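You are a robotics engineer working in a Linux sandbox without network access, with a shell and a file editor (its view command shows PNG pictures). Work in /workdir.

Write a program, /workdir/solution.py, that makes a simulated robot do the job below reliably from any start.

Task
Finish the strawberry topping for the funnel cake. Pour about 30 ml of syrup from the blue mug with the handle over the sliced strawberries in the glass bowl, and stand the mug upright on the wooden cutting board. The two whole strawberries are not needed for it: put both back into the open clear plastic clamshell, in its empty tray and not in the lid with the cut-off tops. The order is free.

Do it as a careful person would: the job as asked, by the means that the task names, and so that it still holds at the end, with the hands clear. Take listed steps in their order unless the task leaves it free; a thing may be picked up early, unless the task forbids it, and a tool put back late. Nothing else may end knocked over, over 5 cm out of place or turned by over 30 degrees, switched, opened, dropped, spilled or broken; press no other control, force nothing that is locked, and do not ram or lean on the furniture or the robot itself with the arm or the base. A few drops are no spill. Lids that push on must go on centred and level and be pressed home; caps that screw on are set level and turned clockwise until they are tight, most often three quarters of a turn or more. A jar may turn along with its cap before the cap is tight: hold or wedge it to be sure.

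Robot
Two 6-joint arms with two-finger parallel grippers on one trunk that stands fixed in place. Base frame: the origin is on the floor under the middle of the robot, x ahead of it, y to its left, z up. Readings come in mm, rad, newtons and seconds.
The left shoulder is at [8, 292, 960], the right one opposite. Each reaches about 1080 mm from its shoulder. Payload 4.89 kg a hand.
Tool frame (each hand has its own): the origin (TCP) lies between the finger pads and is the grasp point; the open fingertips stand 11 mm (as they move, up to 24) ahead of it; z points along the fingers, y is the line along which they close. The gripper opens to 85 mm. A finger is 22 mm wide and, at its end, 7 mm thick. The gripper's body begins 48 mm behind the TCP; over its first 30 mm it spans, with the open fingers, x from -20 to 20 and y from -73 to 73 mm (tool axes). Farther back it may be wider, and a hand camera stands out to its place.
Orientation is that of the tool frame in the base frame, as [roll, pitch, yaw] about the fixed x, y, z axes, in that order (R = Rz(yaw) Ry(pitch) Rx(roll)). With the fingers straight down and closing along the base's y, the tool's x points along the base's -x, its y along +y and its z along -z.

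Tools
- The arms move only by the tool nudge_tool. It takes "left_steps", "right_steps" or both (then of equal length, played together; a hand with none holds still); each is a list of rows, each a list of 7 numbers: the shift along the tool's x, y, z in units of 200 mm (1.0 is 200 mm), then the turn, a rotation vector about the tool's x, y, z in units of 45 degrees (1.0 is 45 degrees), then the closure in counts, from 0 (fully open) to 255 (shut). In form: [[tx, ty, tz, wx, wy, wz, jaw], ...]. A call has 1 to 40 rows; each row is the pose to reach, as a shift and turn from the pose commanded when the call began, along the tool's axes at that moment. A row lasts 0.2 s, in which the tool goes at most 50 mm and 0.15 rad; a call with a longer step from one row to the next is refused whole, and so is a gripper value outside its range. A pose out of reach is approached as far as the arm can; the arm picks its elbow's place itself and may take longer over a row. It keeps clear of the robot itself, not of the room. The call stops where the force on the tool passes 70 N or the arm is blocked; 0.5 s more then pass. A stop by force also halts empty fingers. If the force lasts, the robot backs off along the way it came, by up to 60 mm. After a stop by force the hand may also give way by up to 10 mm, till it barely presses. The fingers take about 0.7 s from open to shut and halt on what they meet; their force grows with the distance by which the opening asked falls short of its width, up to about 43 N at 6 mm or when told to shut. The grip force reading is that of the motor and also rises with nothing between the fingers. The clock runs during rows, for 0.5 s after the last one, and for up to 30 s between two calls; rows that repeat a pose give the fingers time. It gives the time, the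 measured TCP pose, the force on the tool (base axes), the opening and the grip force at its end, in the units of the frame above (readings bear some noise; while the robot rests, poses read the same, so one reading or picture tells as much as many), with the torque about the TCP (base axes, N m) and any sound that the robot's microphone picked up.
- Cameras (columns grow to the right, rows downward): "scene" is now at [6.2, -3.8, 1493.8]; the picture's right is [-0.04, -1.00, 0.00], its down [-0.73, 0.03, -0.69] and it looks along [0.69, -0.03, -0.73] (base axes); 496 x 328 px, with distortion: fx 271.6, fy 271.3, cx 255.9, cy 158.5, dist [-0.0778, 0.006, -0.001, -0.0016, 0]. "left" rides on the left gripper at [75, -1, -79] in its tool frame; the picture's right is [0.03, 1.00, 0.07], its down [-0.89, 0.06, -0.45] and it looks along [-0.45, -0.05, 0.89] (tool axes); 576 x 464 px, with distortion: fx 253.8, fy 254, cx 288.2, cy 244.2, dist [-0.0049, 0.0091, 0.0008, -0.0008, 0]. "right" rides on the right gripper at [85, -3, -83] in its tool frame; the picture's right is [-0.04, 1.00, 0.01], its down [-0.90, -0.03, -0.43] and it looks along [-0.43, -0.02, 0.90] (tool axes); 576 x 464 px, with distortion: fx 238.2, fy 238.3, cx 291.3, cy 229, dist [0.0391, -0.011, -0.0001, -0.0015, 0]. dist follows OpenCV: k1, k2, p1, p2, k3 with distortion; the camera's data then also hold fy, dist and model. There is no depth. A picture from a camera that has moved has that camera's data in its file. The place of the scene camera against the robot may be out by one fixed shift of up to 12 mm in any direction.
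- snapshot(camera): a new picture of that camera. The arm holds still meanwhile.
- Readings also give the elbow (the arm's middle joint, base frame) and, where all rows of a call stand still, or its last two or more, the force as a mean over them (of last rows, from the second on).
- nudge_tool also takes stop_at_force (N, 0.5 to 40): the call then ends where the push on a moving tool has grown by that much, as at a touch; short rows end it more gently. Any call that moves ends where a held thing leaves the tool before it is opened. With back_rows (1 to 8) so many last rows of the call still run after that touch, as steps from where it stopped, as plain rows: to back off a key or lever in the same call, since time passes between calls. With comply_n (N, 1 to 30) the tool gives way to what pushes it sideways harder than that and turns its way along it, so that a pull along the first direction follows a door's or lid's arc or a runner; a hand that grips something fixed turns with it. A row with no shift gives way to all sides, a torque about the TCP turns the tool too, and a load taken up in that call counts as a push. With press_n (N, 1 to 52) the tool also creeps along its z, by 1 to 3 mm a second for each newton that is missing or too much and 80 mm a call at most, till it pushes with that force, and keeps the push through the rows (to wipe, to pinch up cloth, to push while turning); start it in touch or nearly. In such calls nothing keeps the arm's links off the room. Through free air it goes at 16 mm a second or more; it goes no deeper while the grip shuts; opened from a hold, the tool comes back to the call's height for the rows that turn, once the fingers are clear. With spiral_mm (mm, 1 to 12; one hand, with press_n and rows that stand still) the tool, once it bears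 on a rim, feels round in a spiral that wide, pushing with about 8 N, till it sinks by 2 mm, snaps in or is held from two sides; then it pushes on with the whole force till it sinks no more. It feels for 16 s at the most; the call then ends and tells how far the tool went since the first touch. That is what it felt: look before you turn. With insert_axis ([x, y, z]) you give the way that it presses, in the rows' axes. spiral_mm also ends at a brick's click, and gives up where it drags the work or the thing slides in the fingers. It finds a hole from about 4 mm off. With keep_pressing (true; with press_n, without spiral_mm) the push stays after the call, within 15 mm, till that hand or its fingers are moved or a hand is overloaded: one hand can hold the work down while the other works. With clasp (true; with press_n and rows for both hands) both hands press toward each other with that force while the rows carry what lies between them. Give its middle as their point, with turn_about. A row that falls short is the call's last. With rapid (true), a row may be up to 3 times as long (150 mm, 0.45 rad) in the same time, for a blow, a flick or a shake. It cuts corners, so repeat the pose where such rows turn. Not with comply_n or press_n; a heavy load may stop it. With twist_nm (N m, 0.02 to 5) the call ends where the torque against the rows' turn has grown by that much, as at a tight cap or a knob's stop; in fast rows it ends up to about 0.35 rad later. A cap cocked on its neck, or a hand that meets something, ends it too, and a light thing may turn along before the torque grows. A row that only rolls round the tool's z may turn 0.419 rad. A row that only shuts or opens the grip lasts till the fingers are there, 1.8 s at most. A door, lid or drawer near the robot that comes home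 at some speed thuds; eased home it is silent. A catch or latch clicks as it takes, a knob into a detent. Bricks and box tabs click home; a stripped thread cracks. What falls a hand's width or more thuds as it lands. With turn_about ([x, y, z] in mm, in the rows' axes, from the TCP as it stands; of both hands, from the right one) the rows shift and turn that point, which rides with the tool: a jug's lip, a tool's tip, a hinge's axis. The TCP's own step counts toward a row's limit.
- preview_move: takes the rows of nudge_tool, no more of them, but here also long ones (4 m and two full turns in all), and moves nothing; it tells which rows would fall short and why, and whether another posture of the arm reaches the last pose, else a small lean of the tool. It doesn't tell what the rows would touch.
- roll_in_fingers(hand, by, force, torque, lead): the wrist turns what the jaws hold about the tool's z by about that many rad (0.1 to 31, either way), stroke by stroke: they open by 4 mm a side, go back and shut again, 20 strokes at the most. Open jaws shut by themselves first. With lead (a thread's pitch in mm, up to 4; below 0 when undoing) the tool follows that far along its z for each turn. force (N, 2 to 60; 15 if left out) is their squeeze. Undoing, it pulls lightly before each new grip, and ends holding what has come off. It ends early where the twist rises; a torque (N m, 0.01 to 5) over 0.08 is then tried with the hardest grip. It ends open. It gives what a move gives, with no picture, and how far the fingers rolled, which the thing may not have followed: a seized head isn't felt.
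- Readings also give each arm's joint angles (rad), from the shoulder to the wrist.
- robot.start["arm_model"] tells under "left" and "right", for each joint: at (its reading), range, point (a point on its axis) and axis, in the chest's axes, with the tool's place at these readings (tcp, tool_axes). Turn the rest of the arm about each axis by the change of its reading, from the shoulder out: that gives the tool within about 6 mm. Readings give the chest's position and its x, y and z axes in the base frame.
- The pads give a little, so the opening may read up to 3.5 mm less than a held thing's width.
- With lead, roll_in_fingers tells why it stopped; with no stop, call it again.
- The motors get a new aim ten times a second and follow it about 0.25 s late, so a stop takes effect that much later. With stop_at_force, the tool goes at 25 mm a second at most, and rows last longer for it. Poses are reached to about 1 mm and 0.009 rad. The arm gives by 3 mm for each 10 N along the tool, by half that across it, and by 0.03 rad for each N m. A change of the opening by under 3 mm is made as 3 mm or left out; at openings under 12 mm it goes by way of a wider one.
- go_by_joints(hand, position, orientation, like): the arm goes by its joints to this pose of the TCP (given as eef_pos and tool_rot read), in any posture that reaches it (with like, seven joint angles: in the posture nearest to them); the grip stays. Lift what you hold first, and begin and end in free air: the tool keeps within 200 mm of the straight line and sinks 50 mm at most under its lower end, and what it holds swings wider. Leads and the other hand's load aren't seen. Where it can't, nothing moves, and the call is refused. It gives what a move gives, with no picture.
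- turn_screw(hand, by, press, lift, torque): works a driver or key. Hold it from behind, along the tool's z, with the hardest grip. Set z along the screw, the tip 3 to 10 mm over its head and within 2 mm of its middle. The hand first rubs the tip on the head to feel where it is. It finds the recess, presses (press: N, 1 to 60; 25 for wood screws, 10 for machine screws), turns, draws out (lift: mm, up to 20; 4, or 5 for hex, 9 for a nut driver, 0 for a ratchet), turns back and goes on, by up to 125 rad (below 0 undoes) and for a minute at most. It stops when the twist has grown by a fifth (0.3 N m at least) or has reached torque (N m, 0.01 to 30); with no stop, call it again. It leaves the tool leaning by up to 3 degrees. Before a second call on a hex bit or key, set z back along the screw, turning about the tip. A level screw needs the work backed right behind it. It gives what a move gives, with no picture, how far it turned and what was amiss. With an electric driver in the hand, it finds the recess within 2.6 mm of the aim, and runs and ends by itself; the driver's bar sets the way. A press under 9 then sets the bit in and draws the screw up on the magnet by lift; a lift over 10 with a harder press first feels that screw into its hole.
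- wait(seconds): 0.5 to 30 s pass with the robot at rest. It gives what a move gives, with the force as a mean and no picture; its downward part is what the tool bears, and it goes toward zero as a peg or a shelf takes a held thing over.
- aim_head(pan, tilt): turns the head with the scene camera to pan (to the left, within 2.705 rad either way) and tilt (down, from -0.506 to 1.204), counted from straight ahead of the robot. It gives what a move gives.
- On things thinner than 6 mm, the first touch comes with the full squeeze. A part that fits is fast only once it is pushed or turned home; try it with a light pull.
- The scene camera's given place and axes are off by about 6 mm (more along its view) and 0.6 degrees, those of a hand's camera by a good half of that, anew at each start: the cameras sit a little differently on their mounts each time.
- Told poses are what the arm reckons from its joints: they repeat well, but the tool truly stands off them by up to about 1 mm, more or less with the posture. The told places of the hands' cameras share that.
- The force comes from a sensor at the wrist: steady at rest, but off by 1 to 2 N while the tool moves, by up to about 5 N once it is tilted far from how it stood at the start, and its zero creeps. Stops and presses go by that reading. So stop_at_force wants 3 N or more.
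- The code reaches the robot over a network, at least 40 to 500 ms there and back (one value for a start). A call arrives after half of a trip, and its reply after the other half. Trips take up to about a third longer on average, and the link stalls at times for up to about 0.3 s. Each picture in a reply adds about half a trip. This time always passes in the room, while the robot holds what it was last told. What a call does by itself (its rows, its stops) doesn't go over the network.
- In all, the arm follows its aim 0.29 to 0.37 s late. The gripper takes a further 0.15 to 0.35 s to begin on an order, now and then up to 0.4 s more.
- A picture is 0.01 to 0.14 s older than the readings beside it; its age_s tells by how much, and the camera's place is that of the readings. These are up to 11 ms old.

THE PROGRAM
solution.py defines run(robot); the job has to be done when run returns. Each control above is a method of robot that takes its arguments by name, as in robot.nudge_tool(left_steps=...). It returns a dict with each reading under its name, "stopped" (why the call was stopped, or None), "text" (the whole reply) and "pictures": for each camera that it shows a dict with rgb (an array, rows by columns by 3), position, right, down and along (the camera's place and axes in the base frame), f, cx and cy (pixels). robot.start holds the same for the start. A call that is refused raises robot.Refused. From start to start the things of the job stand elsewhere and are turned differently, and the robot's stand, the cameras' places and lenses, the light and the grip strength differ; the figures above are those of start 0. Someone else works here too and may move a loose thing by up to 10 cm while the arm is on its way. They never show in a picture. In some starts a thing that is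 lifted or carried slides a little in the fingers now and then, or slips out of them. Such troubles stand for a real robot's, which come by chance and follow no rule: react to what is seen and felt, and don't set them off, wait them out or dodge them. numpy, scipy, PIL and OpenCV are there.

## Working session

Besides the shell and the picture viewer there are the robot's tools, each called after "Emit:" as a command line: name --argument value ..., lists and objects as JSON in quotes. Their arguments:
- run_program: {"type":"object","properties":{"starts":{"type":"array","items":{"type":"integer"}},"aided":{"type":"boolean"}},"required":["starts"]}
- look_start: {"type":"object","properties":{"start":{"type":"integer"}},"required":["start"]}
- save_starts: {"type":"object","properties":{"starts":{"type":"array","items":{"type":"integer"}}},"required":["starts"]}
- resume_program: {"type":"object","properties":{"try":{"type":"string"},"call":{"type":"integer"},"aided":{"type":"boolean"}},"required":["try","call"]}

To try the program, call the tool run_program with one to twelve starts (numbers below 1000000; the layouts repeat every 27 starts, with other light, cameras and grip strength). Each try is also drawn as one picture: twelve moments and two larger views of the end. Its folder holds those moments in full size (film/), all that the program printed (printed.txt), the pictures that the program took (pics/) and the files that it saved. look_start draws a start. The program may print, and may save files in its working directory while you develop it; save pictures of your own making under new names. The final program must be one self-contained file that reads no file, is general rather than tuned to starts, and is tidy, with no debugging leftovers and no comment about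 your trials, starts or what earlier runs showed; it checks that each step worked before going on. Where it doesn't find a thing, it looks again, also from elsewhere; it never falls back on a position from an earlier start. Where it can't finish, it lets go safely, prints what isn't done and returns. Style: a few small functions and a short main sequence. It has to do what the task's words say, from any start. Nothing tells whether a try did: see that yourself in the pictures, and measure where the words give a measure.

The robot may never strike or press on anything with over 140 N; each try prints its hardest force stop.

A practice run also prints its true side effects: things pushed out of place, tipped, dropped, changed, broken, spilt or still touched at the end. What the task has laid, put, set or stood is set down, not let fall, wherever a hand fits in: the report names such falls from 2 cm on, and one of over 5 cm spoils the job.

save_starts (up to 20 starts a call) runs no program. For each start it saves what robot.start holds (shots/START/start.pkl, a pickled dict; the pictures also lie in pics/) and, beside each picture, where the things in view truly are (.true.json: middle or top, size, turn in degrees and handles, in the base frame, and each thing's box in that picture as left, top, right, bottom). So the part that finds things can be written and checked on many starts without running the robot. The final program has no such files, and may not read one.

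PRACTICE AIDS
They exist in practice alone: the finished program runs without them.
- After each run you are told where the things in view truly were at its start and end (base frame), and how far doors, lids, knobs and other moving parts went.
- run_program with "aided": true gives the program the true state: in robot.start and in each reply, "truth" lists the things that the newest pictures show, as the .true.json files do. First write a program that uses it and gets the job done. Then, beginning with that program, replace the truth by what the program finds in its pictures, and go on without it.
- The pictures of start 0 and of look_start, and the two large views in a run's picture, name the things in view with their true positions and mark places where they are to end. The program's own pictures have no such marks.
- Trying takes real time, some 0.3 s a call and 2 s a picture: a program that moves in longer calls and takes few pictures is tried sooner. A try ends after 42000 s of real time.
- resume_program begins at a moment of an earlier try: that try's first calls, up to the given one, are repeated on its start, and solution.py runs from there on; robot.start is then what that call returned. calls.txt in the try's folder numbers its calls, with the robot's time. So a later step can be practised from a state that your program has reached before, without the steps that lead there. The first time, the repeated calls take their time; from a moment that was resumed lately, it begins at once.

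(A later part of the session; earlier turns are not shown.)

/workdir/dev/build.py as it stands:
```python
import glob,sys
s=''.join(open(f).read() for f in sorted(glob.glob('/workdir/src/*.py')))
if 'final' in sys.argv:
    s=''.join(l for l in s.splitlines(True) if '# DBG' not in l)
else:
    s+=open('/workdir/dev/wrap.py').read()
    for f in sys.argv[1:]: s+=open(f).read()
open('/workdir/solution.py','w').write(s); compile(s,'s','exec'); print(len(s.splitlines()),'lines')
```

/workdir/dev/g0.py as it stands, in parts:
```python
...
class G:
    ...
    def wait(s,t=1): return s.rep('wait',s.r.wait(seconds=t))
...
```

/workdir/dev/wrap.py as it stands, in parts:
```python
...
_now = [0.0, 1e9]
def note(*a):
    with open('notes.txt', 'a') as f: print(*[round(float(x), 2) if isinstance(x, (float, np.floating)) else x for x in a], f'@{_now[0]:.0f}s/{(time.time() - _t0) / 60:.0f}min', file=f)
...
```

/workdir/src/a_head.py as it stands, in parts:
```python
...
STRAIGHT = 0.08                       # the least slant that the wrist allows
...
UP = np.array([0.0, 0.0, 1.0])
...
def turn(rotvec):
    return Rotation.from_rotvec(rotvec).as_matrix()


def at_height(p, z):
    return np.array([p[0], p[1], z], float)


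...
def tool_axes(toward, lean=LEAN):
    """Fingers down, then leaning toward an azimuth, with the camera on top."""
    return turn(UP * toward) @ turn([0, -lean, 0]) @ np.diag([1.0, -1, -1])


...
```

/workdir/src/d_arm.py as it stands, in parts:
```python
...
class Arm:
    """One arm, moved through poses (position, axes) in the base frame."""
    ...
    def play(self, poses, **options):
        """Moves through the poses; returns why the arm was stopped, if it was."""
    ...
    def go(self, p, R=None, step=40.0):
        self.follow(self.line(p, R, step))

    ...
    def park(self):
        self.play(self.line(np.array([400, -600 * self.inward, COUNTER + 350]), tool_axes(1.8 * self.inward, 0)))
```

```bash
cd /workdir && cat > dev/t31.py <<'E'
import glob,sys,re
for r in sorted(glob.glob(sys.argv[1])):
    o=[]
    for l in open(r+'/notes.txt'):
        if l.startswith('mode'): o.append(l.split('@')[0][5:]+'\n  ')
        if l.startswith('ROLL'): o.append(l[:32]+l[-260:])
        if l.startswith('UPRIGHT'): o.append('\n   '+l.split('@')[0])
        if l.startswith('TRIAL'):
            w=re.sub('[(),]',' ',l).split()
            o.append(f"{'*' if w[1]=='0' else ''}o{w[3]}s{w[4]}:{float(w[5]):.1f}>{w[9]}/{w[10]}"+(f">{w[12]}/{w[13]}" if abs(float(w[12])-float(w[9]))>0.45 else '')+' ')
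    print(r[9:],*o)
E
python3 dev/t31.py 'runs/022*'
```

```text
start114 stats shut 0.0 18.7 
   o2.3s20:27.3>28.8/1.9>27.2/0.0  o1.0s3:28.7>28.3/0.0  o3.0s20:26.7>26.9/0.1  *o3.0s3:24.0>25.5/9.1  *o3.0s8:23.7>25.2/2.3  *o3.0s20:23.7>25.2/1.4  *o3.0s8:23.7>25.2/2.0  *o3.0s20:23.7>25.2/2.2  *o3.0s8:23.7>25.2/1.8  *o3.7s8:23.0>24.9/3.2  *o3.0s20:23.7>25.2/1.8  *o1.0s3:25.7>26.0/0.1  *o1.0s8:25.7>26.0/0.0  *o2.3s20:24.3>25.2/1.9  *o3.0s8:23.3>25.2/1.6  *o3.0s20:23.7>25.2/1.4  *o3.7s8:23.0>24.9/3.0  *o2.3s20:24.3>25.2/2.2  *o1.0s8:25.3>26.0/0.0  *o3.0s8:23.3>24.9/2.7  *o2.3s20:24.0>25.2/1.6  *o1.0s8:25.3>25.5/0.6  *o2.3s20:24.0>25.2/2.2  *o3.0s20:23.3>25.2/2.1  *o3.0s20:23.7>25.2/1.7  *o3.0s8:23.7>25.2/2.7  *o3.0s3:23.7>25.2/2.4  *o3.0s3:23.7>25.2/2.4  
   UPRIGHT (25.5, 2.9, 10.6) (25.5, 3.0, 1.1) 
start122 stats shut 0.0 28.3 
   o3.0s20:26.7>27.9/3.3  o3.0s8:26.7>28.4/3.9  o2.3s20:27.3>27.5/0.1  *o3.0s8:24.7>24.9/0.8  *o3.7s8:24.0>24.9/1.2  *o3.7s8:23.0>23.1/0.0  *o2.3s20:21.0>21.6/0.3  *o3.0s3:18.3>20.9/0.0>18.5/0.6  *o2.3s20:19.0>19.1/0.1  *o1.0s8:18.3>18.5/0.1  *o1.0s8:18.3>18.7/0.0  *o1.0s8:18.3>18.7/0.3  *o1.0s3:18.3>18.5/1.0  
   UPRIGHT (24.9, 4.5, 13.3) (24.9, 4.6, 1.0) 
start123 stats shut 0.0 22.1 
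   o3.7s8:26.0>28.4/3.8  o1.0s3:28.7>29.3/0.7  o3.0s3:26.7>28.4/2.5  o3.0s3:26.7>28.4/2.7  o3.0s8:26.7>28.4/2.5  o1.0s8:28.7>29.3/0.8  o2.3s20:27.3>28.8/2.5  o2.3s20:27.3>28.8/3.0  o1.0s8:28.7>29.3/0.9  o1.0s8:28.7>29.3/1.4  o3.7s8:26.0>28.0/4.8  o2.3s20:27.3>28.8/2.2  o3.7s8:26.0>28.4/3.5  o1.0s3:28.7>29.3/1.1  o3.7s8:26.0>28.4/4.0  o3.0s20:26.7>28.4/3.2  o3.0s20:26.7>28.4/3.3  o3.7s8:26.0>28.0/3.9  o1.0s3:28.7>29.3/0.9  o3.0s3:26.7>28.4/2.6  o3.0s20:26.7>28.4/2.9  o3.0s8:26.7>28.4/2.9  o1.0s8:28.7>29.3/1.2  o3.0s8:26.7>36.4/0.1>27.6/2.0  o3.7s8:26.0>27.6/1.9  o2.3s20:27.3>28.0/1.6  o3.7s8:26.0>36.0/0.1>26.0/0.1  *o3.0s3:23.3>24.4/1.4  
   UPRIGHT (25.6, 3.1, 11.5) (25.6, 3.2, 1.2) 
start124 stats shut 0.0 31.3 
   o3.0s8:26.7>28.1/5.4  o3.7s8:26.0>28.1/5.0  o3.0s20:26.7>28.4/4.0  o1.0s8:28.7>29.3/1.3  o3.0s20:26.7>28.1/6.0  o1.0s8:28.7>29.3/0.3  o3.0s20:26.7>28.1/4.8  o3.0s20:26.7>34.8/1.5>26.4/0.1  o3.0s8:26.7>27.3/0.0  *o1.0s3:26.0>26.4/0.1  *o3.0s20:24.0>24.1/5.1  *o3.7s8:23.3>24.9/2.4  *o3.7s8:23.0>24.4/3.1  *o3.0s3:23.3>22.0/28.7>23.2/0.0  *o3.0s20:23.3>23.2/0.0  *o2.3s20:21.3>22.0/1.8  *o1.0s8:22.7>22.9/0.1  *o3.0s3:20.7>23.5/0.0>20.9/0.0  *o1.0s3:20.0>20.3/0.1  *o1.0s8:20.0>20.3/0.9  *o1.0s8:20.0>20.3/0.2  *o3.0s3:18.0>19.1/4.9  *o1.0s3:19.7>20.3/0.9  *o3.0s20:17.7>19.1/6.0  *o2.3s20:18.3>18.0/28.4>18.8/2.3  *o3.0s20:17.7>18.8/2.2  
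   UPRIGHT (28.7, 1.5, 10.9) (24.1, 0.1, 1.1) 
start54 film shut 0.0 36.3 
   o1.7s3:28.0>28.8/1.8  o2.3s3:27.3>28.5/3.1  o1.7s3:28.0>28.8/2.3  o2.3s3:27.3>28.5/2.7  o2.0s3:27.7>28.8/1.8  o2.0s8:27.7>28.5/2.4  o2.3s3:27.3>28.5/3.3  o1.7s8:28.0>28.8/2.1  o1.7s3:28.0>37.5/0.0>28.8/1.2  o1.7s3:28.0>28.8/1.6  o2.0s3:27.7>28.5/2.2  o2.3s8:27.3>28.5/3.5  o2.0s8:27.7>28.8/1.9  o2.3s8:27.3>28.5/3.2  o2.3s8:27.3>29.7/0.0>27.3/0.1  *o1.7s8:26.0>26.1/0.0  
   UPRIGHT (23.7, 0.2, 11.6) (23.7, 0.0, 1.1) 
start59 roll shut 0.0 15.9 
   ROLL 3 (19.5, 0.0, 5.6) None tim[-0.845, -0.267, 0.0, 1.52, 1.253, 1.567, 0.494] right_elbow: [-9.0, -331.2, 1370.1] chest position: [-0.0, -0.0, 960.0] chest axes: [[1.0, 0.0, 0.0], [0.0, 1.0, 0.0], [0.0, 0.0, 1.0]] head pan, tilt: [-0.161, 0.55] fingers rolled: -0.105 strokes: 1 @16s/0min
 ROLL 2 (19.5, 0.0, 5.9) None tim[-0.845, -0.267, 0.0, 1.52, 1.253, 1.567, 0.494] right_elbow: [-9.0, -331.2, 1370.1] chest position: [-0.0, -0.0, 960.0] chest axes: [[1.0, 0.0, 0.0], [0.0, 1.0, 0.0], [0.0, 0.0, 1.0]] head pan, tilt: [-0.161, 0.55] fingers rolled: -0.105 strokes: 1 @24s/0min
 ROLL 3 (19.5, 0.1, 5.3) None tim[-0.845, -0.267, 0.0, 1.52, 1.253, 1.567, 0.494] right_elbow: [-9.0, -331.2, 1370.1] chest position: [-0.0, -0.0, 960.0] chest axes: [[1.0, 0.0, 0.0], [0.0, 1.0, 0.0], [0.0, 0.0, 1.0]] head pan, tilt: [-0.161, 0.55] fingers rolled: -0.105 strokes: 1 @32s/1min
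 ROLL 4 (19.5, 0.1, 5.6) None tim[-0.845, -0.267, 0.0, 1.52, 1.253, 1.567, 0.494] right_elbow: [-9.0, -331.2, 1370.1] chest position: [-0.0, -0.0, 960.0] chest axes: [[1.0, 0.0, 0.0], [0.0, 1.0, 0.0], [0.0, 0.0, 1.0]] head pan, tilt: [-0.161, 0.55] fingers rolled: -0.105 strokes: 1 @40s/1min
 o3.7s8:26.0>25.7/0.1  *o3.0s8:23.3>23.6/0.0  *o3.7s8:20.0>19.5/0.0  *o2.3s20:18.0>17.7/0.1  *o1.0s3:17.3>17.7/0.0  
   UPRIGHT (25.1, 3.0, 10.4) (25.1, 3.1, 1.1) 
start64 film shut 0.0 17.7 
   o2.0s3:27.7>28.4/1.7  o2.3s8:27.3>28.8/1.9  o2.0s3:27.7>28.4/2.6  o1.7s8:28.0>28.8/1.6  o2.0s3:27.7>28.8/1.7  o1.7s8:28.0>27.6/0.1  *o2.0s8:26.3>27.2/0.5  *o1.7s3:26.7>27.2/0.1  *o2.3s3:26.0>26.8/1.2  *o2.0s3:26.3>27.2/1.0  *o2.3s8:26.0>26.8/1.2  *o1.7s3:26.7>27.2/0.3  *o2.0s3:26.3>27.2/0.7  *o2.3s8:26.0>26.8/0.8  *o2.3s3:25.7>26.8/1.4  *o2.0s3:26.0>29.6/0.0>26.0/0.4  
   UPRIGHT (25.6, 2.4, 11.0) (25.6, 2.3, 1.1) 
start65 roll shut 0.0 35.4 
   ROLL 3 (19.2, 0.0, 5.6) None tim-0.841, -0.267, 0.0, 1.522, 1.253, 1.574, 0.504] right_elbow: [-10.0, -332.2, 1369.9] chest position: [0.0, -0.1, 960.1] chest axes: [[1.0, 0.0, 0.0], [0.0, 1.0, 0.0], [0.0, 0.0, 1.0]] head pan, tilt: [-0.042, 0.59] fingers rolled: -0.105 strokes: 1 @18s/0min
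 ROLL 2 (19.2, 0.1, 5.5) None tim-0.841, -0.267, 0.0, 1.522, 1.253, 1.574, 0.504] right_elbow: [-10.0, -332.2, 1369.9] chest position: [0.0, -0.1, 960.1] chest axes: [[1.0, 0.0, 0.0], [0.0, 1.0, 0.0], [0.0, 0.0, 1.0]] head pan, tilt: [-0.042, 0.59] fingers rolled: -0.105 strokes: 1 @25s/0min
 ROLL 3 (19.2, 0.0, 5.5) None tim-0.841, -0.267, 0.0, 1.522, 1.253, 1.574, 0.504] right_elbow: [-10.0, -332.2, 1369.9] chest position: [0.0, -0.1, 960.1] chest axes: [[1.0, 0.0, 0.0], [0.0, 1.0, 0.0], [0.0, 0.0, 1.0]] head pan, tilt: [-0.042, 0.59] fingers rolled: -0.105 strokes: 1 @33s/1min
 ROLL 4 (19.2, 0.0, 5.3) None tim-0.841, -0.267, 0.0, 1.522, 1.253, 1.574, 0.504] right_elbow: [-10.0, -332.2, 1369.9] chest position: [0.0, -0.1, 960.1] chest axes: [[1.0, 0.0, 0.0], [0.0, 1.0, 0.0], [0.0, 0.0, 1.0]] head pan, tilt: [-0.042, 0.59] fingers rolled: -0.105 strokes: 1 @41s/1min
 o3.7s8:26.0>26.4/0.1  *o1.0s8:25.3>25.3/0.0  *o2.3s20:24.0>24.3/0.1  *o3.0s20:21.3>21.1/0.0  *o3.0s8:18.7>18.4/0.1  *o1.0s8:18.0>18.4/0.1  *o1.0s8:18.0>18.4/0.1  
   UPRIGHT (25.3, 4.2, 9.3) (25.3, 4.7, 1.1) 
start66 stats shut 0.0 34.8 
   o3.0s20:26.7>28.4/4.6  o3.0s8:26.7>28.4/3.8  o3.7s8:26.0>27.2/3.8  o3.0s20:26.7>27.5/2.0  o3.0s20:26.7>26.8/5.5  o2.3s20:27.3>28.1/1.5  o3.0s3:26.7>27.5/2.1  o3.0s8:26.7>26.8/4.8  o3.0s8:26.7>27.2/3.7  o1.0s8:28.7>28.4/0.4  o1.0s8:28.7>28.4/0.6  o3.7s8:26.0>26.8/5.4  o3.0s20:26.7>27.2/4.2  o1.0s3:28.7>29.2/0.0  o3.0s3:26.7>26.8/5.3  o2.3s20:27.3>28.1/1.6  o3.0s20:26.7>27.5/1.9  o3.0s3:26.7>26.8/5.5  o3.0s8:26.7>26.8/5.8  o1.0s8:28.7>29.2/0.0  o3.0s8:26.7>26.8/5.4  o2.3s20:27.3>28.1/1.8  o3.0s20:26.7>27.5/2.6  o3.0s20:26.7>26.8/5.3  o1.0s8:28.7>29.2/0.0  
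   UPRIGHT (23.6, 0.0, 13.4) (23.6, 0.1, 1.4) 
start67 film shut 0.0 29.9 
   o1.7s8:28.0>28.8/2.2  o2.0s3:27.7>28.4/2.7  o1.7s8:28.0>28.8/2.1  o2.0s8:27.7>28.8/3.2  o2.3s3:27.3>28.4/2.9  o1.7s3:28.0>28.8/1.5  o2.3s8:27.3>28.8/2.4  o1.7s8:28.0>28.8/1.4  o1.7s8:28.0>28.0/4.1  o2.3s3:27.3>28.4/2.6  o1.7s3:28.0>28.0/0.5>28.8/2.2  o1.7s8:28.0>28.8/1.4  o2.3s3:27.3>28.8/2.3  o2.3s3:27.3>28.8/2.7  o2.3s8:27.3>28.4/2.7  o2.0s8:27.7>28.8/2.2  
   UPRIGHT (25.2, 4.5, 9.5) (25.2, 3.9, 1.0) 
start68 stats shut 0.0 13.9 
   o1.0s8:28.7>29.0/0.9  o1.0s8:28.7>29.7/0.2  o3.7s8:26.0>28.3/2.5  o3.7s8:26.0>28.0/3.5  o3.7s8:26.0>28.3/2.8  o2.3s20:27.3>36.4/1.3>27.3/0.6  o3.0s8:26.7>27.3/0.0  *o3.0s8:24.0>25.9/2.7  *o3.0s20:24.3>25.9/3.2  *o1.0s3:26.3>26.9/0.4  *o3.0s20:24.3>25.5/3.6  *o3.0s20:24.0>25.9/2.6  *o3.0s3:24.3>25.9/2.7  *o3.7s8:23.7>25.5/3.5  *o3.7s8:23.3>25.5/4.5  *o3.0s8:24.3>26.2/4.7  *o3.0s3:24.3>25.9/2.7  *o3.0s20:24.3>25.9/2.7  *o3.7s8:23.7>25.5/3.7  *o3.0s8:24.3>25.9/3.1  *o3.0s3:24.3>25.9/2.8  *o3.0s8:24.3>25.9/2.2  *o1.0s3:26.3>26.9/1.1  *o3.0s20:24.3>25.9/2.4  *o1.0s8:26.3>26.9/0.6  *o3.0s20:24.3>25.9/1.6  *o3.0s8:24.3>25.9/2.3  
   UPRIGHT (25.2, 2.8, 13.7) (25.2, 2.6, 1.1) 
start82 stats shut 0.0 35.1 
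   o3.0s8:26.7>28.0/4.1  o3.0s3:26.7>26.9/0.0  *o3.7s8:23.3>24.1/0.7  *o3.0s3:24.0>24.4/0.7  *o3.0s8:24.0>24.4/0.8  *o3.0s8:24.0>24.4/0.1  *o1.0s8:23.3>24.1/1.0  *o2.3s20:22.3>22.7/6.6  *o1.0s8:23.7>24.1/0.4  *o2.3s20:22.3>23.2/3.2  *o1.0s8:23.3>24.1/0.9  *o3.7s8:20.7>22.7/8.1  *o3.7s8:20.7>22.4/8.5  *o1.0s8:23.3>24.1/1.5  *o3.7s8:21.0>22.7/4.9  *o3.0s20:21.3>22.7/4.9  *o1.0s3:23.3>24.1/1.5  *o2.3s20:22.3>22.7/0.0  *o3.0s3:19.7>20.4/1.6  *o2.3s20:19.7>20.4/0.5  *o3.0s3:19.0>19.6/0.0  
   UPRIGHT (25.2, 3.0, 11.2) (25.2, 4.1, 1.3) 
```

```bash
cd /workdir && cat > dev/x2.py <<'E'

def J(g): return int(round(3*(85-g)))
def run(robot):
    arm = Arm(robot, 'left')
    B = sorted([t for t in robot.start['truth'] if t['name'] == 'strawberry'], key=lambda t: t['centre'][2])
    counter = B[0]['centre'][2] - 12.5
    d = robot.nudge_tool(left_steps=[[0]*6+[255]]*2); strength = d['left_gripper_force']
    note('mode', strength)
    arm.jaw = J(52)
    Arm(robot, 'right').park()
    def to(b, toward, off=0):
        R = tool_axes(toward, 0.3); p = at_height(np.array(b['centre']) - 12 * R[:, 2] + off * R[:, 1], counter + 29)
        arm.go(p + 60 * UP, R); arm.go(p, R, step=10); return p, R
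    def rd(d):
        _now[0] = d['time_s']
        return '%s/%s' % (d['left_finger_gap'], d['left_gripper_force']) + ('L' if d['stopped'] else '')
    def jaw(*gs):
        arm.jaw = J(gs[-1])
        return rd(robot.nudge_tool(left_steps=[[0,0,0,0,0,0,J(g)] for g in gs]))
    def shake(p, R):
        s = arm.play([(p + 4 * UP, R), (p + 9 * UP, R), (p + 9 * UP + 25 * R[:, 1], turn(UP * .1) @ R), (p + 9 * UP, R), (p + 40 * UP, R), (p + 9 * UP, R)])
        return '^%s/%s' % (arm.gap, arm.squeeze) + ('L' if s else '')
    rng = np.random.default_rng(int(B[0]['centre'][0] + strength * 10))
    toward = np.radians(B[1]['yaw'] + rng.uniform(-8, 8)); s = (arm.toward(np.array(B[1]['centre'])) - toward - STRAIGHT) % np.pi + STRAIGHT
    off = rng.choice([-4, -2, 2, 4])
    p, R = to(B[1], arm.toward(np.array(B[1]['centre']), s), off)
    note('UPRIGHT', off, jaw(25.67), rd(robot.wait(seconds=0.5)), shake(p, R), shake(p, R))
    arm.go(p, R, step=3); jaw(52); arm.go(p + 60 * UP, step=15)
    p, R = to(B[0], np.radians(B[0]['yaw'] - 90 + rng.uniform(-5, 5)), rng.choice([-3, 3]))
    while _now[0] < 190:
        a = rng.choice([29, 28.67, 28.67, 28.33, 28.33])
        if arm.gap < 40: jaw(a + 4)
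        r = jaw(a), rd(robot.wait(seconds=0.5))
        if rng.random() < 0.3:
            r += (shake(p, R),); arm.go(p, R, step=3)
        arm.gap = 0
        note('TRIAL', a, *r)
    jaw(52); arm.go(p + 160 * UP, step=15); arm.park()
E
python3 dev/build.py dev/x2.py; cat > dev/t32.py <<'E'
import glob,sys,re
for r in sorted(glob.glob(sys.argv[1])):
    o=[]
    for l in open(r+'/notes.txt'):
        w=l.split('@')[0].split()
        if w[0] in('mode','UPRIGHT'): o+=w[1:]+['|']
        if w[0]=='TRIAL': o.append(w[1][:4]+':'+','.join([w[2]]+[x.split('/')[1] if x.split('/')[0]==w[2].split('/')[0] else x.replace(w[2].split('/')[0]+'/','') for x in w[3:]]))
    print(r[9:],*o)
E
```

```text
1053 lines
```

Emit:
run_program --starts '[54,64,67,61,65,122,124,114,123,82,66,68]' --aided true

```text
start 54: the program ran to its end; ended at 200 s after 145 calls; force stops 0; side effects: none; picture: runs/023_start54/film.png
truly, at the start (base frame, mm): mug middle [547.0, -404.0, 950.0], turned -129.0 degrees; glass bowl middle [888.0, -92.0, 946.0], turned -89.0 degrees; cutting board top [802.0, -123.0, 920.0], turned -89.0 degrees; strawberry middle [598.0, 18.0, 915.0], turned -89.0 degrees; strawberry clamshell middle [1086.0, 354.0, 921.0], turned 104.0 degrees; strawberry middle [588.0, 357.0, 923.0], turned 79.0 degrees
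truly, at the end (base frame, mm): mug middle [547.0, -404.0, 950.0], turned -129.0 degrees; glass bowl middle [888.0, -92.0, 946.0], turned -89.0 degrees; cutting board top [802.0, -123.0, 920.0], turned -89.0 degrees; strawberry middle [598.0, 16.0, 915.0], turned -86.0 degrees; strawberry clamshell middle [1086.0, 354.0, 921.0], turned 104.0 degrees; strawberry middle [560.0, 360.0, 915.0], turned 79.0 degrees
truly, parts that move: top cutlery unit drawer slides from 0 (shut) to 475 (open) mm: 0 at the start, 0 to 0 on the way, 0 at the end; second cutlery unit drawer slides from 0 (shut) to 475 (open) mm: 0 at the start, 0 to 0 on the way, 0 at the end; left island cupboard door turns from 0 (shut) to 108 (open) degrees: 0 at the start, 0 to 0 on the way, 0 at the end

start 64: the program ran to its end; ended at 198 s after 138 calls; force stops 0; side effects: berry broken; picture: runs/023_start64/film.png
truly, at the start (base frame, mm): mug middle [626.0, -268.0, 956.0], turned -54.0 degrees; glass bowl middle [909.0, -23.0, 952.0], turned -85.0 degrees; cutting board top [824.0, -60.0, 927.0], turned -85.0 degrees; strawberry middle [611.0, 67.0, 921.0], turned -85.0 degrees; strawberry clamshell middle [1095.0, 403.0, 927.0], turned -116.0 degrees; strawberry middle [514.0, 328.0, 929.0], turned 106.0 degrees
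truly, at the end (base frame, mm): mug middle [626.0, -268.0, 956.0], turned -54.0 degrees; glass bowl middle [909.0, -23.0, 952.0], turned -85.0 degrees; cutting board top [824.0, -60.0, 927.0], turned -85.0 degrees; strawberry middle [614.0, 69.0, 917.0], turned -78.0 degrees; strawberry clamshell middle [1095.0, 403.0, 927.0], turned -116.0 degrees; strawberry middle [493.0, 321.0, 921.0], turned 107.0 degrees
truly, parts that move: top cutlery unit drawer slides from 0 (shut) to 475 (open) mm: 0 at the start, 0 to 0 on the way, 0 at the end; second cutlery unit drawer slides from 0 (shut) to 475 (open) mm: 0 at the start, 0 to 0 on the way, 0 at the end; left island cupboard door turns from 0 (shut) to 108 (open) degrees: 0 at the start, 0 to 0 on the way, 0 at the end

start 67: the program ran to its end; ended at 204 s after 151 calls; force stops 0; side effects: none; picture: runs/023_start67/film.png
truly, at the start (base frame, mm): mug middle [574.0, -522.0, 954.0], turned -138.0 degrees; glass bowl middle [840.0, -111.0, 949.0], turned -84.0 degrees; cutting board top [756.0, -149.0, 924.0], turned -84.0 degrees; strawberry middle [541.0, -26.0, 919.0], turned -84.0 degrees; strawberry clamshell middle [894.0, 346.0, 925.0], turned 25.0 degrees; strawberry middle [485.0, 242.0, 927.0], turned -176.0 degrees
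truly, at the end (base frame, mm): mug middle [574.0, -522.0, 954.0], turned -138.0 degrees; glass bowl middle [840.0, -111.0, 949.0], turned -84.0 degrees; cutting board top [756.0, -149.0, 924.0], turned -84.0 degrees; strawberry middle [539.0, -29.0, 919.0], turned -76.0 degrees; strawberry clamshell middle [894.0, 346.0, 925.0], turned 25.0 degrees; strawberry middle [483.0, 266.0, 919.0], turned -149.0 degrees
truly, parts that move: top cutlery unit drawer slides from 0 (shut) to 475 (open) mm: 0 at the start, 0 to 0 on the way, 0 at the end; second cutlery unit drawer slides from 0 (shut) to 475 (open) mm: 0 at the start, 0 to 0 on the way, 0 at the end

start 61: the program crashed; ended at 199 s after 106 calls; force stops 0; side effects: berry broken; picture: runs/023_start61/film.png
truly, at the start (base frame, mm): mug middle [560.0, -353.0, 940.0], turned -88.0 degrees; glass bowl middle [868.0, -82.0, 936.0], turned -89.0 degrees; cutting board top [782.0, -113.0, 911.0], turned -89.0 degrees; strawberry middle [577.0, 26.0, 905.0], turned -89.0 degrees; strawberry clamshell middle [683.0, 318.0, 911.0], turned 92.0 degrees; strawberry middle [715.0, 204.0, 914.0], turned -155.0 degrees
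truly, at the end (base frame, mm): mug middle [560.0, -353.0, 940.0], turned -88.0 degrees; glass bowl middle [868.0, -82.0, 936.0], turned -89.0 degrees; cutting board top [782.0, -113.0, 911.0], turned -89.0 degrees; strawberry middle [573.0, 38.0, 903.0], turned -89.0 degrees; strawberry clamshell middle [683.0, 318.0, 911.0], turned 92.0 degrees; strawberry middle [708.0, 227.0, 905.0], turned -162.0 degrees; strawberry slice middle [837.0, -64.0, 948.0], turned 158.0 degrees; strawberry slice middle [865.0, -78.0, 952.0], turned -81.0 degrees; strawberry slice middle [867.0, -54.0, 949.0], turned 111.0 degrees; tablespoon middle [914.0, 19.0, 921.0], turned -177.0 degrees; cutting board middle [861.0, -87.0, 902.0], turned -89.0 degrees; strawberry slice middle [896.0, -84.0, 963.0], turned -155.0 degrees; strawberry slice middle [898.0, -67.0, 947.0], turned 6.0 degrees; strawberry slice middle [905.0, -70.0, 953.0], turned 88.0 degrees; strawberry top middle [616.0, 411.0, 903.0], turned 71.0 degrees; strawberry top middle [677.0, 411.0, 904.0], turned 82.0 degrees
truly, parts that move: clamshell lid turns from 0 (shut) to 180 (open) degrees: 178.9 at the start, 178.9 to 178.9 on the way, 178.9 at the end
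Traceback (most recent call last):
  File "solution.py", line 1053, in run
    jaw(52); arm.go(p + 160 * UP, step=15); arm.park()
             ~~~~~~^^^^^^^^^^^^^^^^^^^^^^^
  File "solution.py", line 445, in go
    self.follow(self.line(p, R, step))
    ~~~~~~~~~~~^^^^^^^^^^^^^^^^^^^^^^^
  File "solution.py", line 442, in follow
    raise Trouble(stopped or "a place is out of reach")
<run_path>.Trouble: a place is out of reach

start 65: the program ran to its end; ended at 202 s after 144 calls; force stops 0; side effects: none; picture: runs/023_start65/film.png
truly, at the start (base frame, mm): mug middle [565.0, -312.0, 940.0], turned 159.0 degrees; glass bowl middle [853.0, -122.0, 936.0], turned -89.0 degrees; cutting board top [766.0, -152.0, 910.0], turned -89.0 degrees; strawberry middle [563.0, -10.0, 905.0], turned -89.0 degrees; strawberry clamshell middle [751.0, 335.0, 911.0], turned -68.0 degrees; strawberry middle [505.0, 20.0, 913.0], turned -25.0 degrees
truly, at the end (base frame, mm): mug middle [565.0, -312.0, 940.0], turned 159.0 degrees; glass bowl middle [853.0, -122.0, 936.0], turned -89.0 degrees; cutting board top [766.0, -152.0, 910.0], turned -89.0 degrees; strawberry middle [562.0, -7.0, 905.0], turned -91.0 degrees; strawberry clamshell middle [751.0, 335.0, 911.0], turned -68.0 degrees; strawberry middle [517.0, 46.0, 905.0], turned -25.0 degrees
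truly, parts that move: clamshell lid turns from 0 (shut) to 180 (open) degrees: 180 at the start, 180 to 180 on the way, 180 at the end

start 122: the program ran to its end; ended at 200 s after 131 calls; force stops 0; side effects: none; picture: runs/023_start122/film.png
truly, at the start (base frame, mm): mug middle [427.0, -270.0, 950.0], turned 134.0 degrees; glass bowl middle [757.0, -97.0, 946.0], turned -87.0 degrees; cutting board top [672.0, -131.0, 921.0], turned -87.0 degrees; strawberry middle [463.0, 2.0, 915.0], turned -87.0 degrees; strawberry clamshell middle [1011.0, 304.0, 921.0], turned -24.0 degrees; strawberry middle [494.0, 205.0, 924.0], turned 134.0 degrees
truly, at the end (base frame, mm): mug middle [427.0, -270.0, 950.0], turned 134.0 degrees; glass bowl middle [757.0, -97.0, 946.0], turned -87.0 degrees; cutting board top [672.0, -131.0, 921.0], turned -87.0 degrees; strawberry middle [463.0, 5.0, 915.0], turned -88.0 degrees; strawberry clamshell middle [1011.0, 304.0, 921.0], turned -24.0 degrees; strawberry middle [476.0, 185.0, 916.0], turned 136.0 degrees; teaspoon middle [642.0, -552.0, 910.0], turned -24.0 degrees
truly, parts that move: second cutlery unit drawer slides from 0 (shut) to 475 (open) mm: 0 at the start, 0 to 0 on the way, 0 at the end

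start 124: the program ran to its end; ended at 202 s after 144 calls; force stops 0; side effects: none; picture: runs/023_start124/film.png
truly, at the start (base frame, mm): mug middle [637.0, -160.0, 945.0], turned -55.0 degrees; glass bowl middle [898.0, -69.0, 940.0], turned -84.0 degrees; cutting board top [815.0, -107.0, 915.0], turned -84.0 degrees; strawberry middle [599.0, 15.0, 910.0], turned -84.0 degrees; strawberry clamshell middle [978.0, 404.0, 916.0], turned 139.0 degrees; strawberry middle [790.0, 232.0, 918.0], turned -3.0 degrees
truly, at the end (base frame, mm): mug middle [637.0, -160.0, 945.0], turned -55.0 degrees; glass bowl middle [898.0, -69.0, 940.0], turned -84.0 degrees; cutting board top [815.0, -107.0, 915.0], turned -84.0 degrees; strawberry middle [599.0, 12.0, 910.0], turned -82.0 degrees; strawberry clamshell middle [978.0, 404.0, 916.0], turned 139.0 degrees; strawberry middle [799.0, 265.0, 910.0], turned -57.0 degrees
truly, parts that move: clamshell lid turns from 0 (shut) to 180 (open) degrees: 178.9 at the start, 178.9 to 178.9 on the way, 178.9 at the end; left island cupboard door turns from 0 (shut) to 108 (open) degrees: 0 at the start, 0 to 0 on the way, 0 at the end

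start 114: the program ran to its end; ended at 200 s after 124 calls; force stops 0; side effects: berry broken; picture: runs/023_start114/film.png
truly, at the start (base frame, mm): mug middle [495.0, -182.0, 951.0], turned -175.0 degrees; glass bowl middle [868.0, -136.0, 947.0], turned -86.0 degrees; cutting board top [783.0, -171.0, 922.0], turned -86.0 degrees; strawberry middle [572.0, -40.0, 917.0], turned -86.0 degrees; strawberry clamshell middle [854.0, 290.0, 922.0], turned -101.0 degrees; strawberry middle [671.0, 219.0, 925.0], turned -112.0 degrees
truly, at the end (base frame, mm): mug middle [495.0, -182.0, 951.0], turned -175.0 degrees; glass bowl middle [868.0, -136.0, 947.0], turned -86.0 degrees; cutting board top [783.0, -171.0, 922.0], turned -86.0 degrees; strawberry middle [565.0, -42.0, 912.0], turned -82.0 degrees; strawberry clamshell middle [854.0, 290.0, 922.0], turned -101.0 degrees; strawberry middle [659.0, 243.0, 918.0], turned -159.0 degrees
truly, parts that move: clamshell lid turns from 0 (shut) to 180 (open) degrees: 180 at the start, 180 to 180 on the way, 180 at the end

start 123: the program ran to its end; ended at 199 s after 129 calls; force stops 0; side effects: none; picture: runs/023_start123/film.png
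truly, at the start (base frame, mm): mug middle [464.0, -487.0, 955.0], turned -179.0 degrees; glass bowl middle [820.0, -184.0, 951.0], turned -89.0 degrees; cutting board top [734.0, -214.0, 925.0], turned -89.0 degrees; strawberry middle [530.0, -72.0, 920.0], turned -89.0 degrees; strawberry clamshell middle [828.0, 155.0, 926.0], turned 93.0 degrees; strawberry middle [463.0, 103.0, 928.0], turned 83.0 degrees; strawberry slice middle [786.0, -224.0, 972.0], turned -121.0 degrees
truly, at the end (base frame, mm): mug middle [464.0, -487.0, 955.0], turned -179.0 degrees; glass bowl middle [820.0, -184.0, 951.0], turned -89.0 degrees; cutting board top [734.0, -214.0, 925.0], turned -89.0 degrees; strawberry middle [530.0, -75.0, 920.0], turned -86.0 degrees; strawberry clamshell middle [828.0, 155.0, 926.0], turned 93.0 degrees; strawberry middle [482.0, 108.0, 919.0], turned 115.0 degrees
truly, parts that move: top cutlery unit drawer slides from 0 (shut) to 475 (open) mm: 0 at the start, 0 to 0 on the way, 0 at the end; clamshell lid turns from 0 (shut) to 180 (open) degrees: 180 at the start, 180 to 180 on the way, 180 at the end

start 82: the program ran to its end; ended at 205 s after 124 calls; force stops 0; side effects: none; picture: runs/023_start82/film.png
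truly, at the start (base frame, mm): mug middle [634.0, -481.0, 939.0], turned -90.0 degrees; glass bowl middle [863.0, -68.0, 935.0], turned -87.0 degrees; cutting board top [778.0, -102.0, 910.0], turned -87.0 degrees; strawberry middle [569.0, 32.0, 904.0], turned -87.0 degrees; strawberry clamshell middle [688.0, 274.0, 910.0], turned 116.0 degrees; strawberry middle [407.0, 223.0, 913.0], turned -158.0 degrees; strawberry top middle [589.0, 332.0, 902.0], turned 96.0 degrees; strawberry top middle [562.0, 383.0, 904.0], turned 99.0 degrees; strawberry top middle [586.0, 390.0, 913.0], turned 81.0 degrees; strawberry top middle [607.0, 366.0, 902.0], turned 100.0 degrees; strawberry top middle [644.0, 356.0, 902.0], turned 107.0 degrees; clamshell lid middle [633.0, 388.0, 905.0], turned to 180.0 degrees (shut 0.0, open 180.0)
truly, at the end (base frame, mm): mug middle [634.0, -481.0, 939.0], turned -90.0 degrees; glass bowl middle [863.0, -68.0, 935.0], turned -87.0 degrees; cutting board top [778.0, -102.0, 910.0], turned -87.0 degrees; strawberry middle [569.0, 30.0, 904.0], turned -82.0 degrees; strawberry clamshell middle [688.0, 274.0, 910.0], turned 116.0 degrees; strawberry middle [413.0, 243.0, 905.0], turned 172.0 degrees; strawberry top middle [562.0, 383.0, 904.0], turned 99.0 degrees; strawberry top middle [586.0, 390.0, 913.0], turned 81.0 degrees
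truly, parts that move: clamshell lid turns from 0 (shut) to 180 (open) degrees: 180 at the start, 180 to 180 on the way, 180 at the end

start 66: the program ran to its end; ended at 202 s after 116 calls; force stops 0; side effects: none; picture: runs/023_start66/film.png
truly, at the start (base frame, mm): mug middle [504.0, -223.0, 949.0], turned -9.0 degrees; glass bowl middle [875.0, -171.0, 944.0], turned -93.0 degrees; cutting board top [786.0, -195.0, 919.0], turned -93.0 degrees; strawberry middle [592.0, -41.0, 914.0], turned -93.0 degrees; strawberry clamshell middle [1064.0, 169.0, 920.0], turned -42.0 degrees; strawberry middle [440.0, -30.0, 922.0], turned -94.0 degrees
truly, at the end (base frame, mm): mug middle [504.0, -223.0, 949.0], turned -9.0 degrees; glass bowl middle [875.0, -171.0, 944.0], turned -93.0 degrees; cutting board top [786.0, -195.0, 919.0], turned -93.0 degrees; strawberry middle [592.0, -37.0, 914.0], turned -95.0 degrees; strawberry clamshell middle [1064.0, 169.0, 920.0], turned -42.0 degrees; strawberry middle [467.0, -34.0, 914.0], turned -95.0 degrees
truly, parts that move: left island cupboard door turns from 0 (shut) to 108 (open) degrees: 0 at the start, 0 to 0 on the way, 0 at the end

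start 68: the program ran to its end; ended at 200 s after 116 calls; force stops 0; side effects: berry broken; picture: runs/023_start68/film.png
truly, at the start (base frame, mm): mug middle [427.0, -270.0, 950.0], turned 134.0 degrees; glass bowl middle [757.0, -97.0, 946.0], turned -87.0 degrees; cutting board top [672.0, -131.0, 921.0], turned -87.0 degrees; strawberry middle [463.0, 2.0, 915.0], turned -87.0 degrees; strawberry clamshell middle [1011.0, 304.0, 921.0], turned -24.0 degrees; strawberry middle [494.0, 205.0, 924.0], turned 134.0 degrees
truly, at the end (base frame, mm): mug middle [427.0, -270.0, 950.0], turned 134.0 degrees; glass bowl middle [757.0, -97.0, 946.0], turned -87.0 degrees; cutting board top [672.0, -131.0, 921.0], turned -87.0 degrees; strawberry middle [466.0, 5.0, 911.0], turned -68.0 degrees; strawberry clamshell middle [1011.0, 304.0, 921.0], turned -24.0 degrees; strawberry middle [470.0, 186.0, 916.0], turned 138.0 degrees; teaspoon middle [642.0, -552.0, 910.0], turned -24.0 degrees
truly, parts that move: second cutlery unit drawer slides from 0 (shut) to 475 (open) mm: 0 at the start, 0 to 0 on the way, 0 at the end
```

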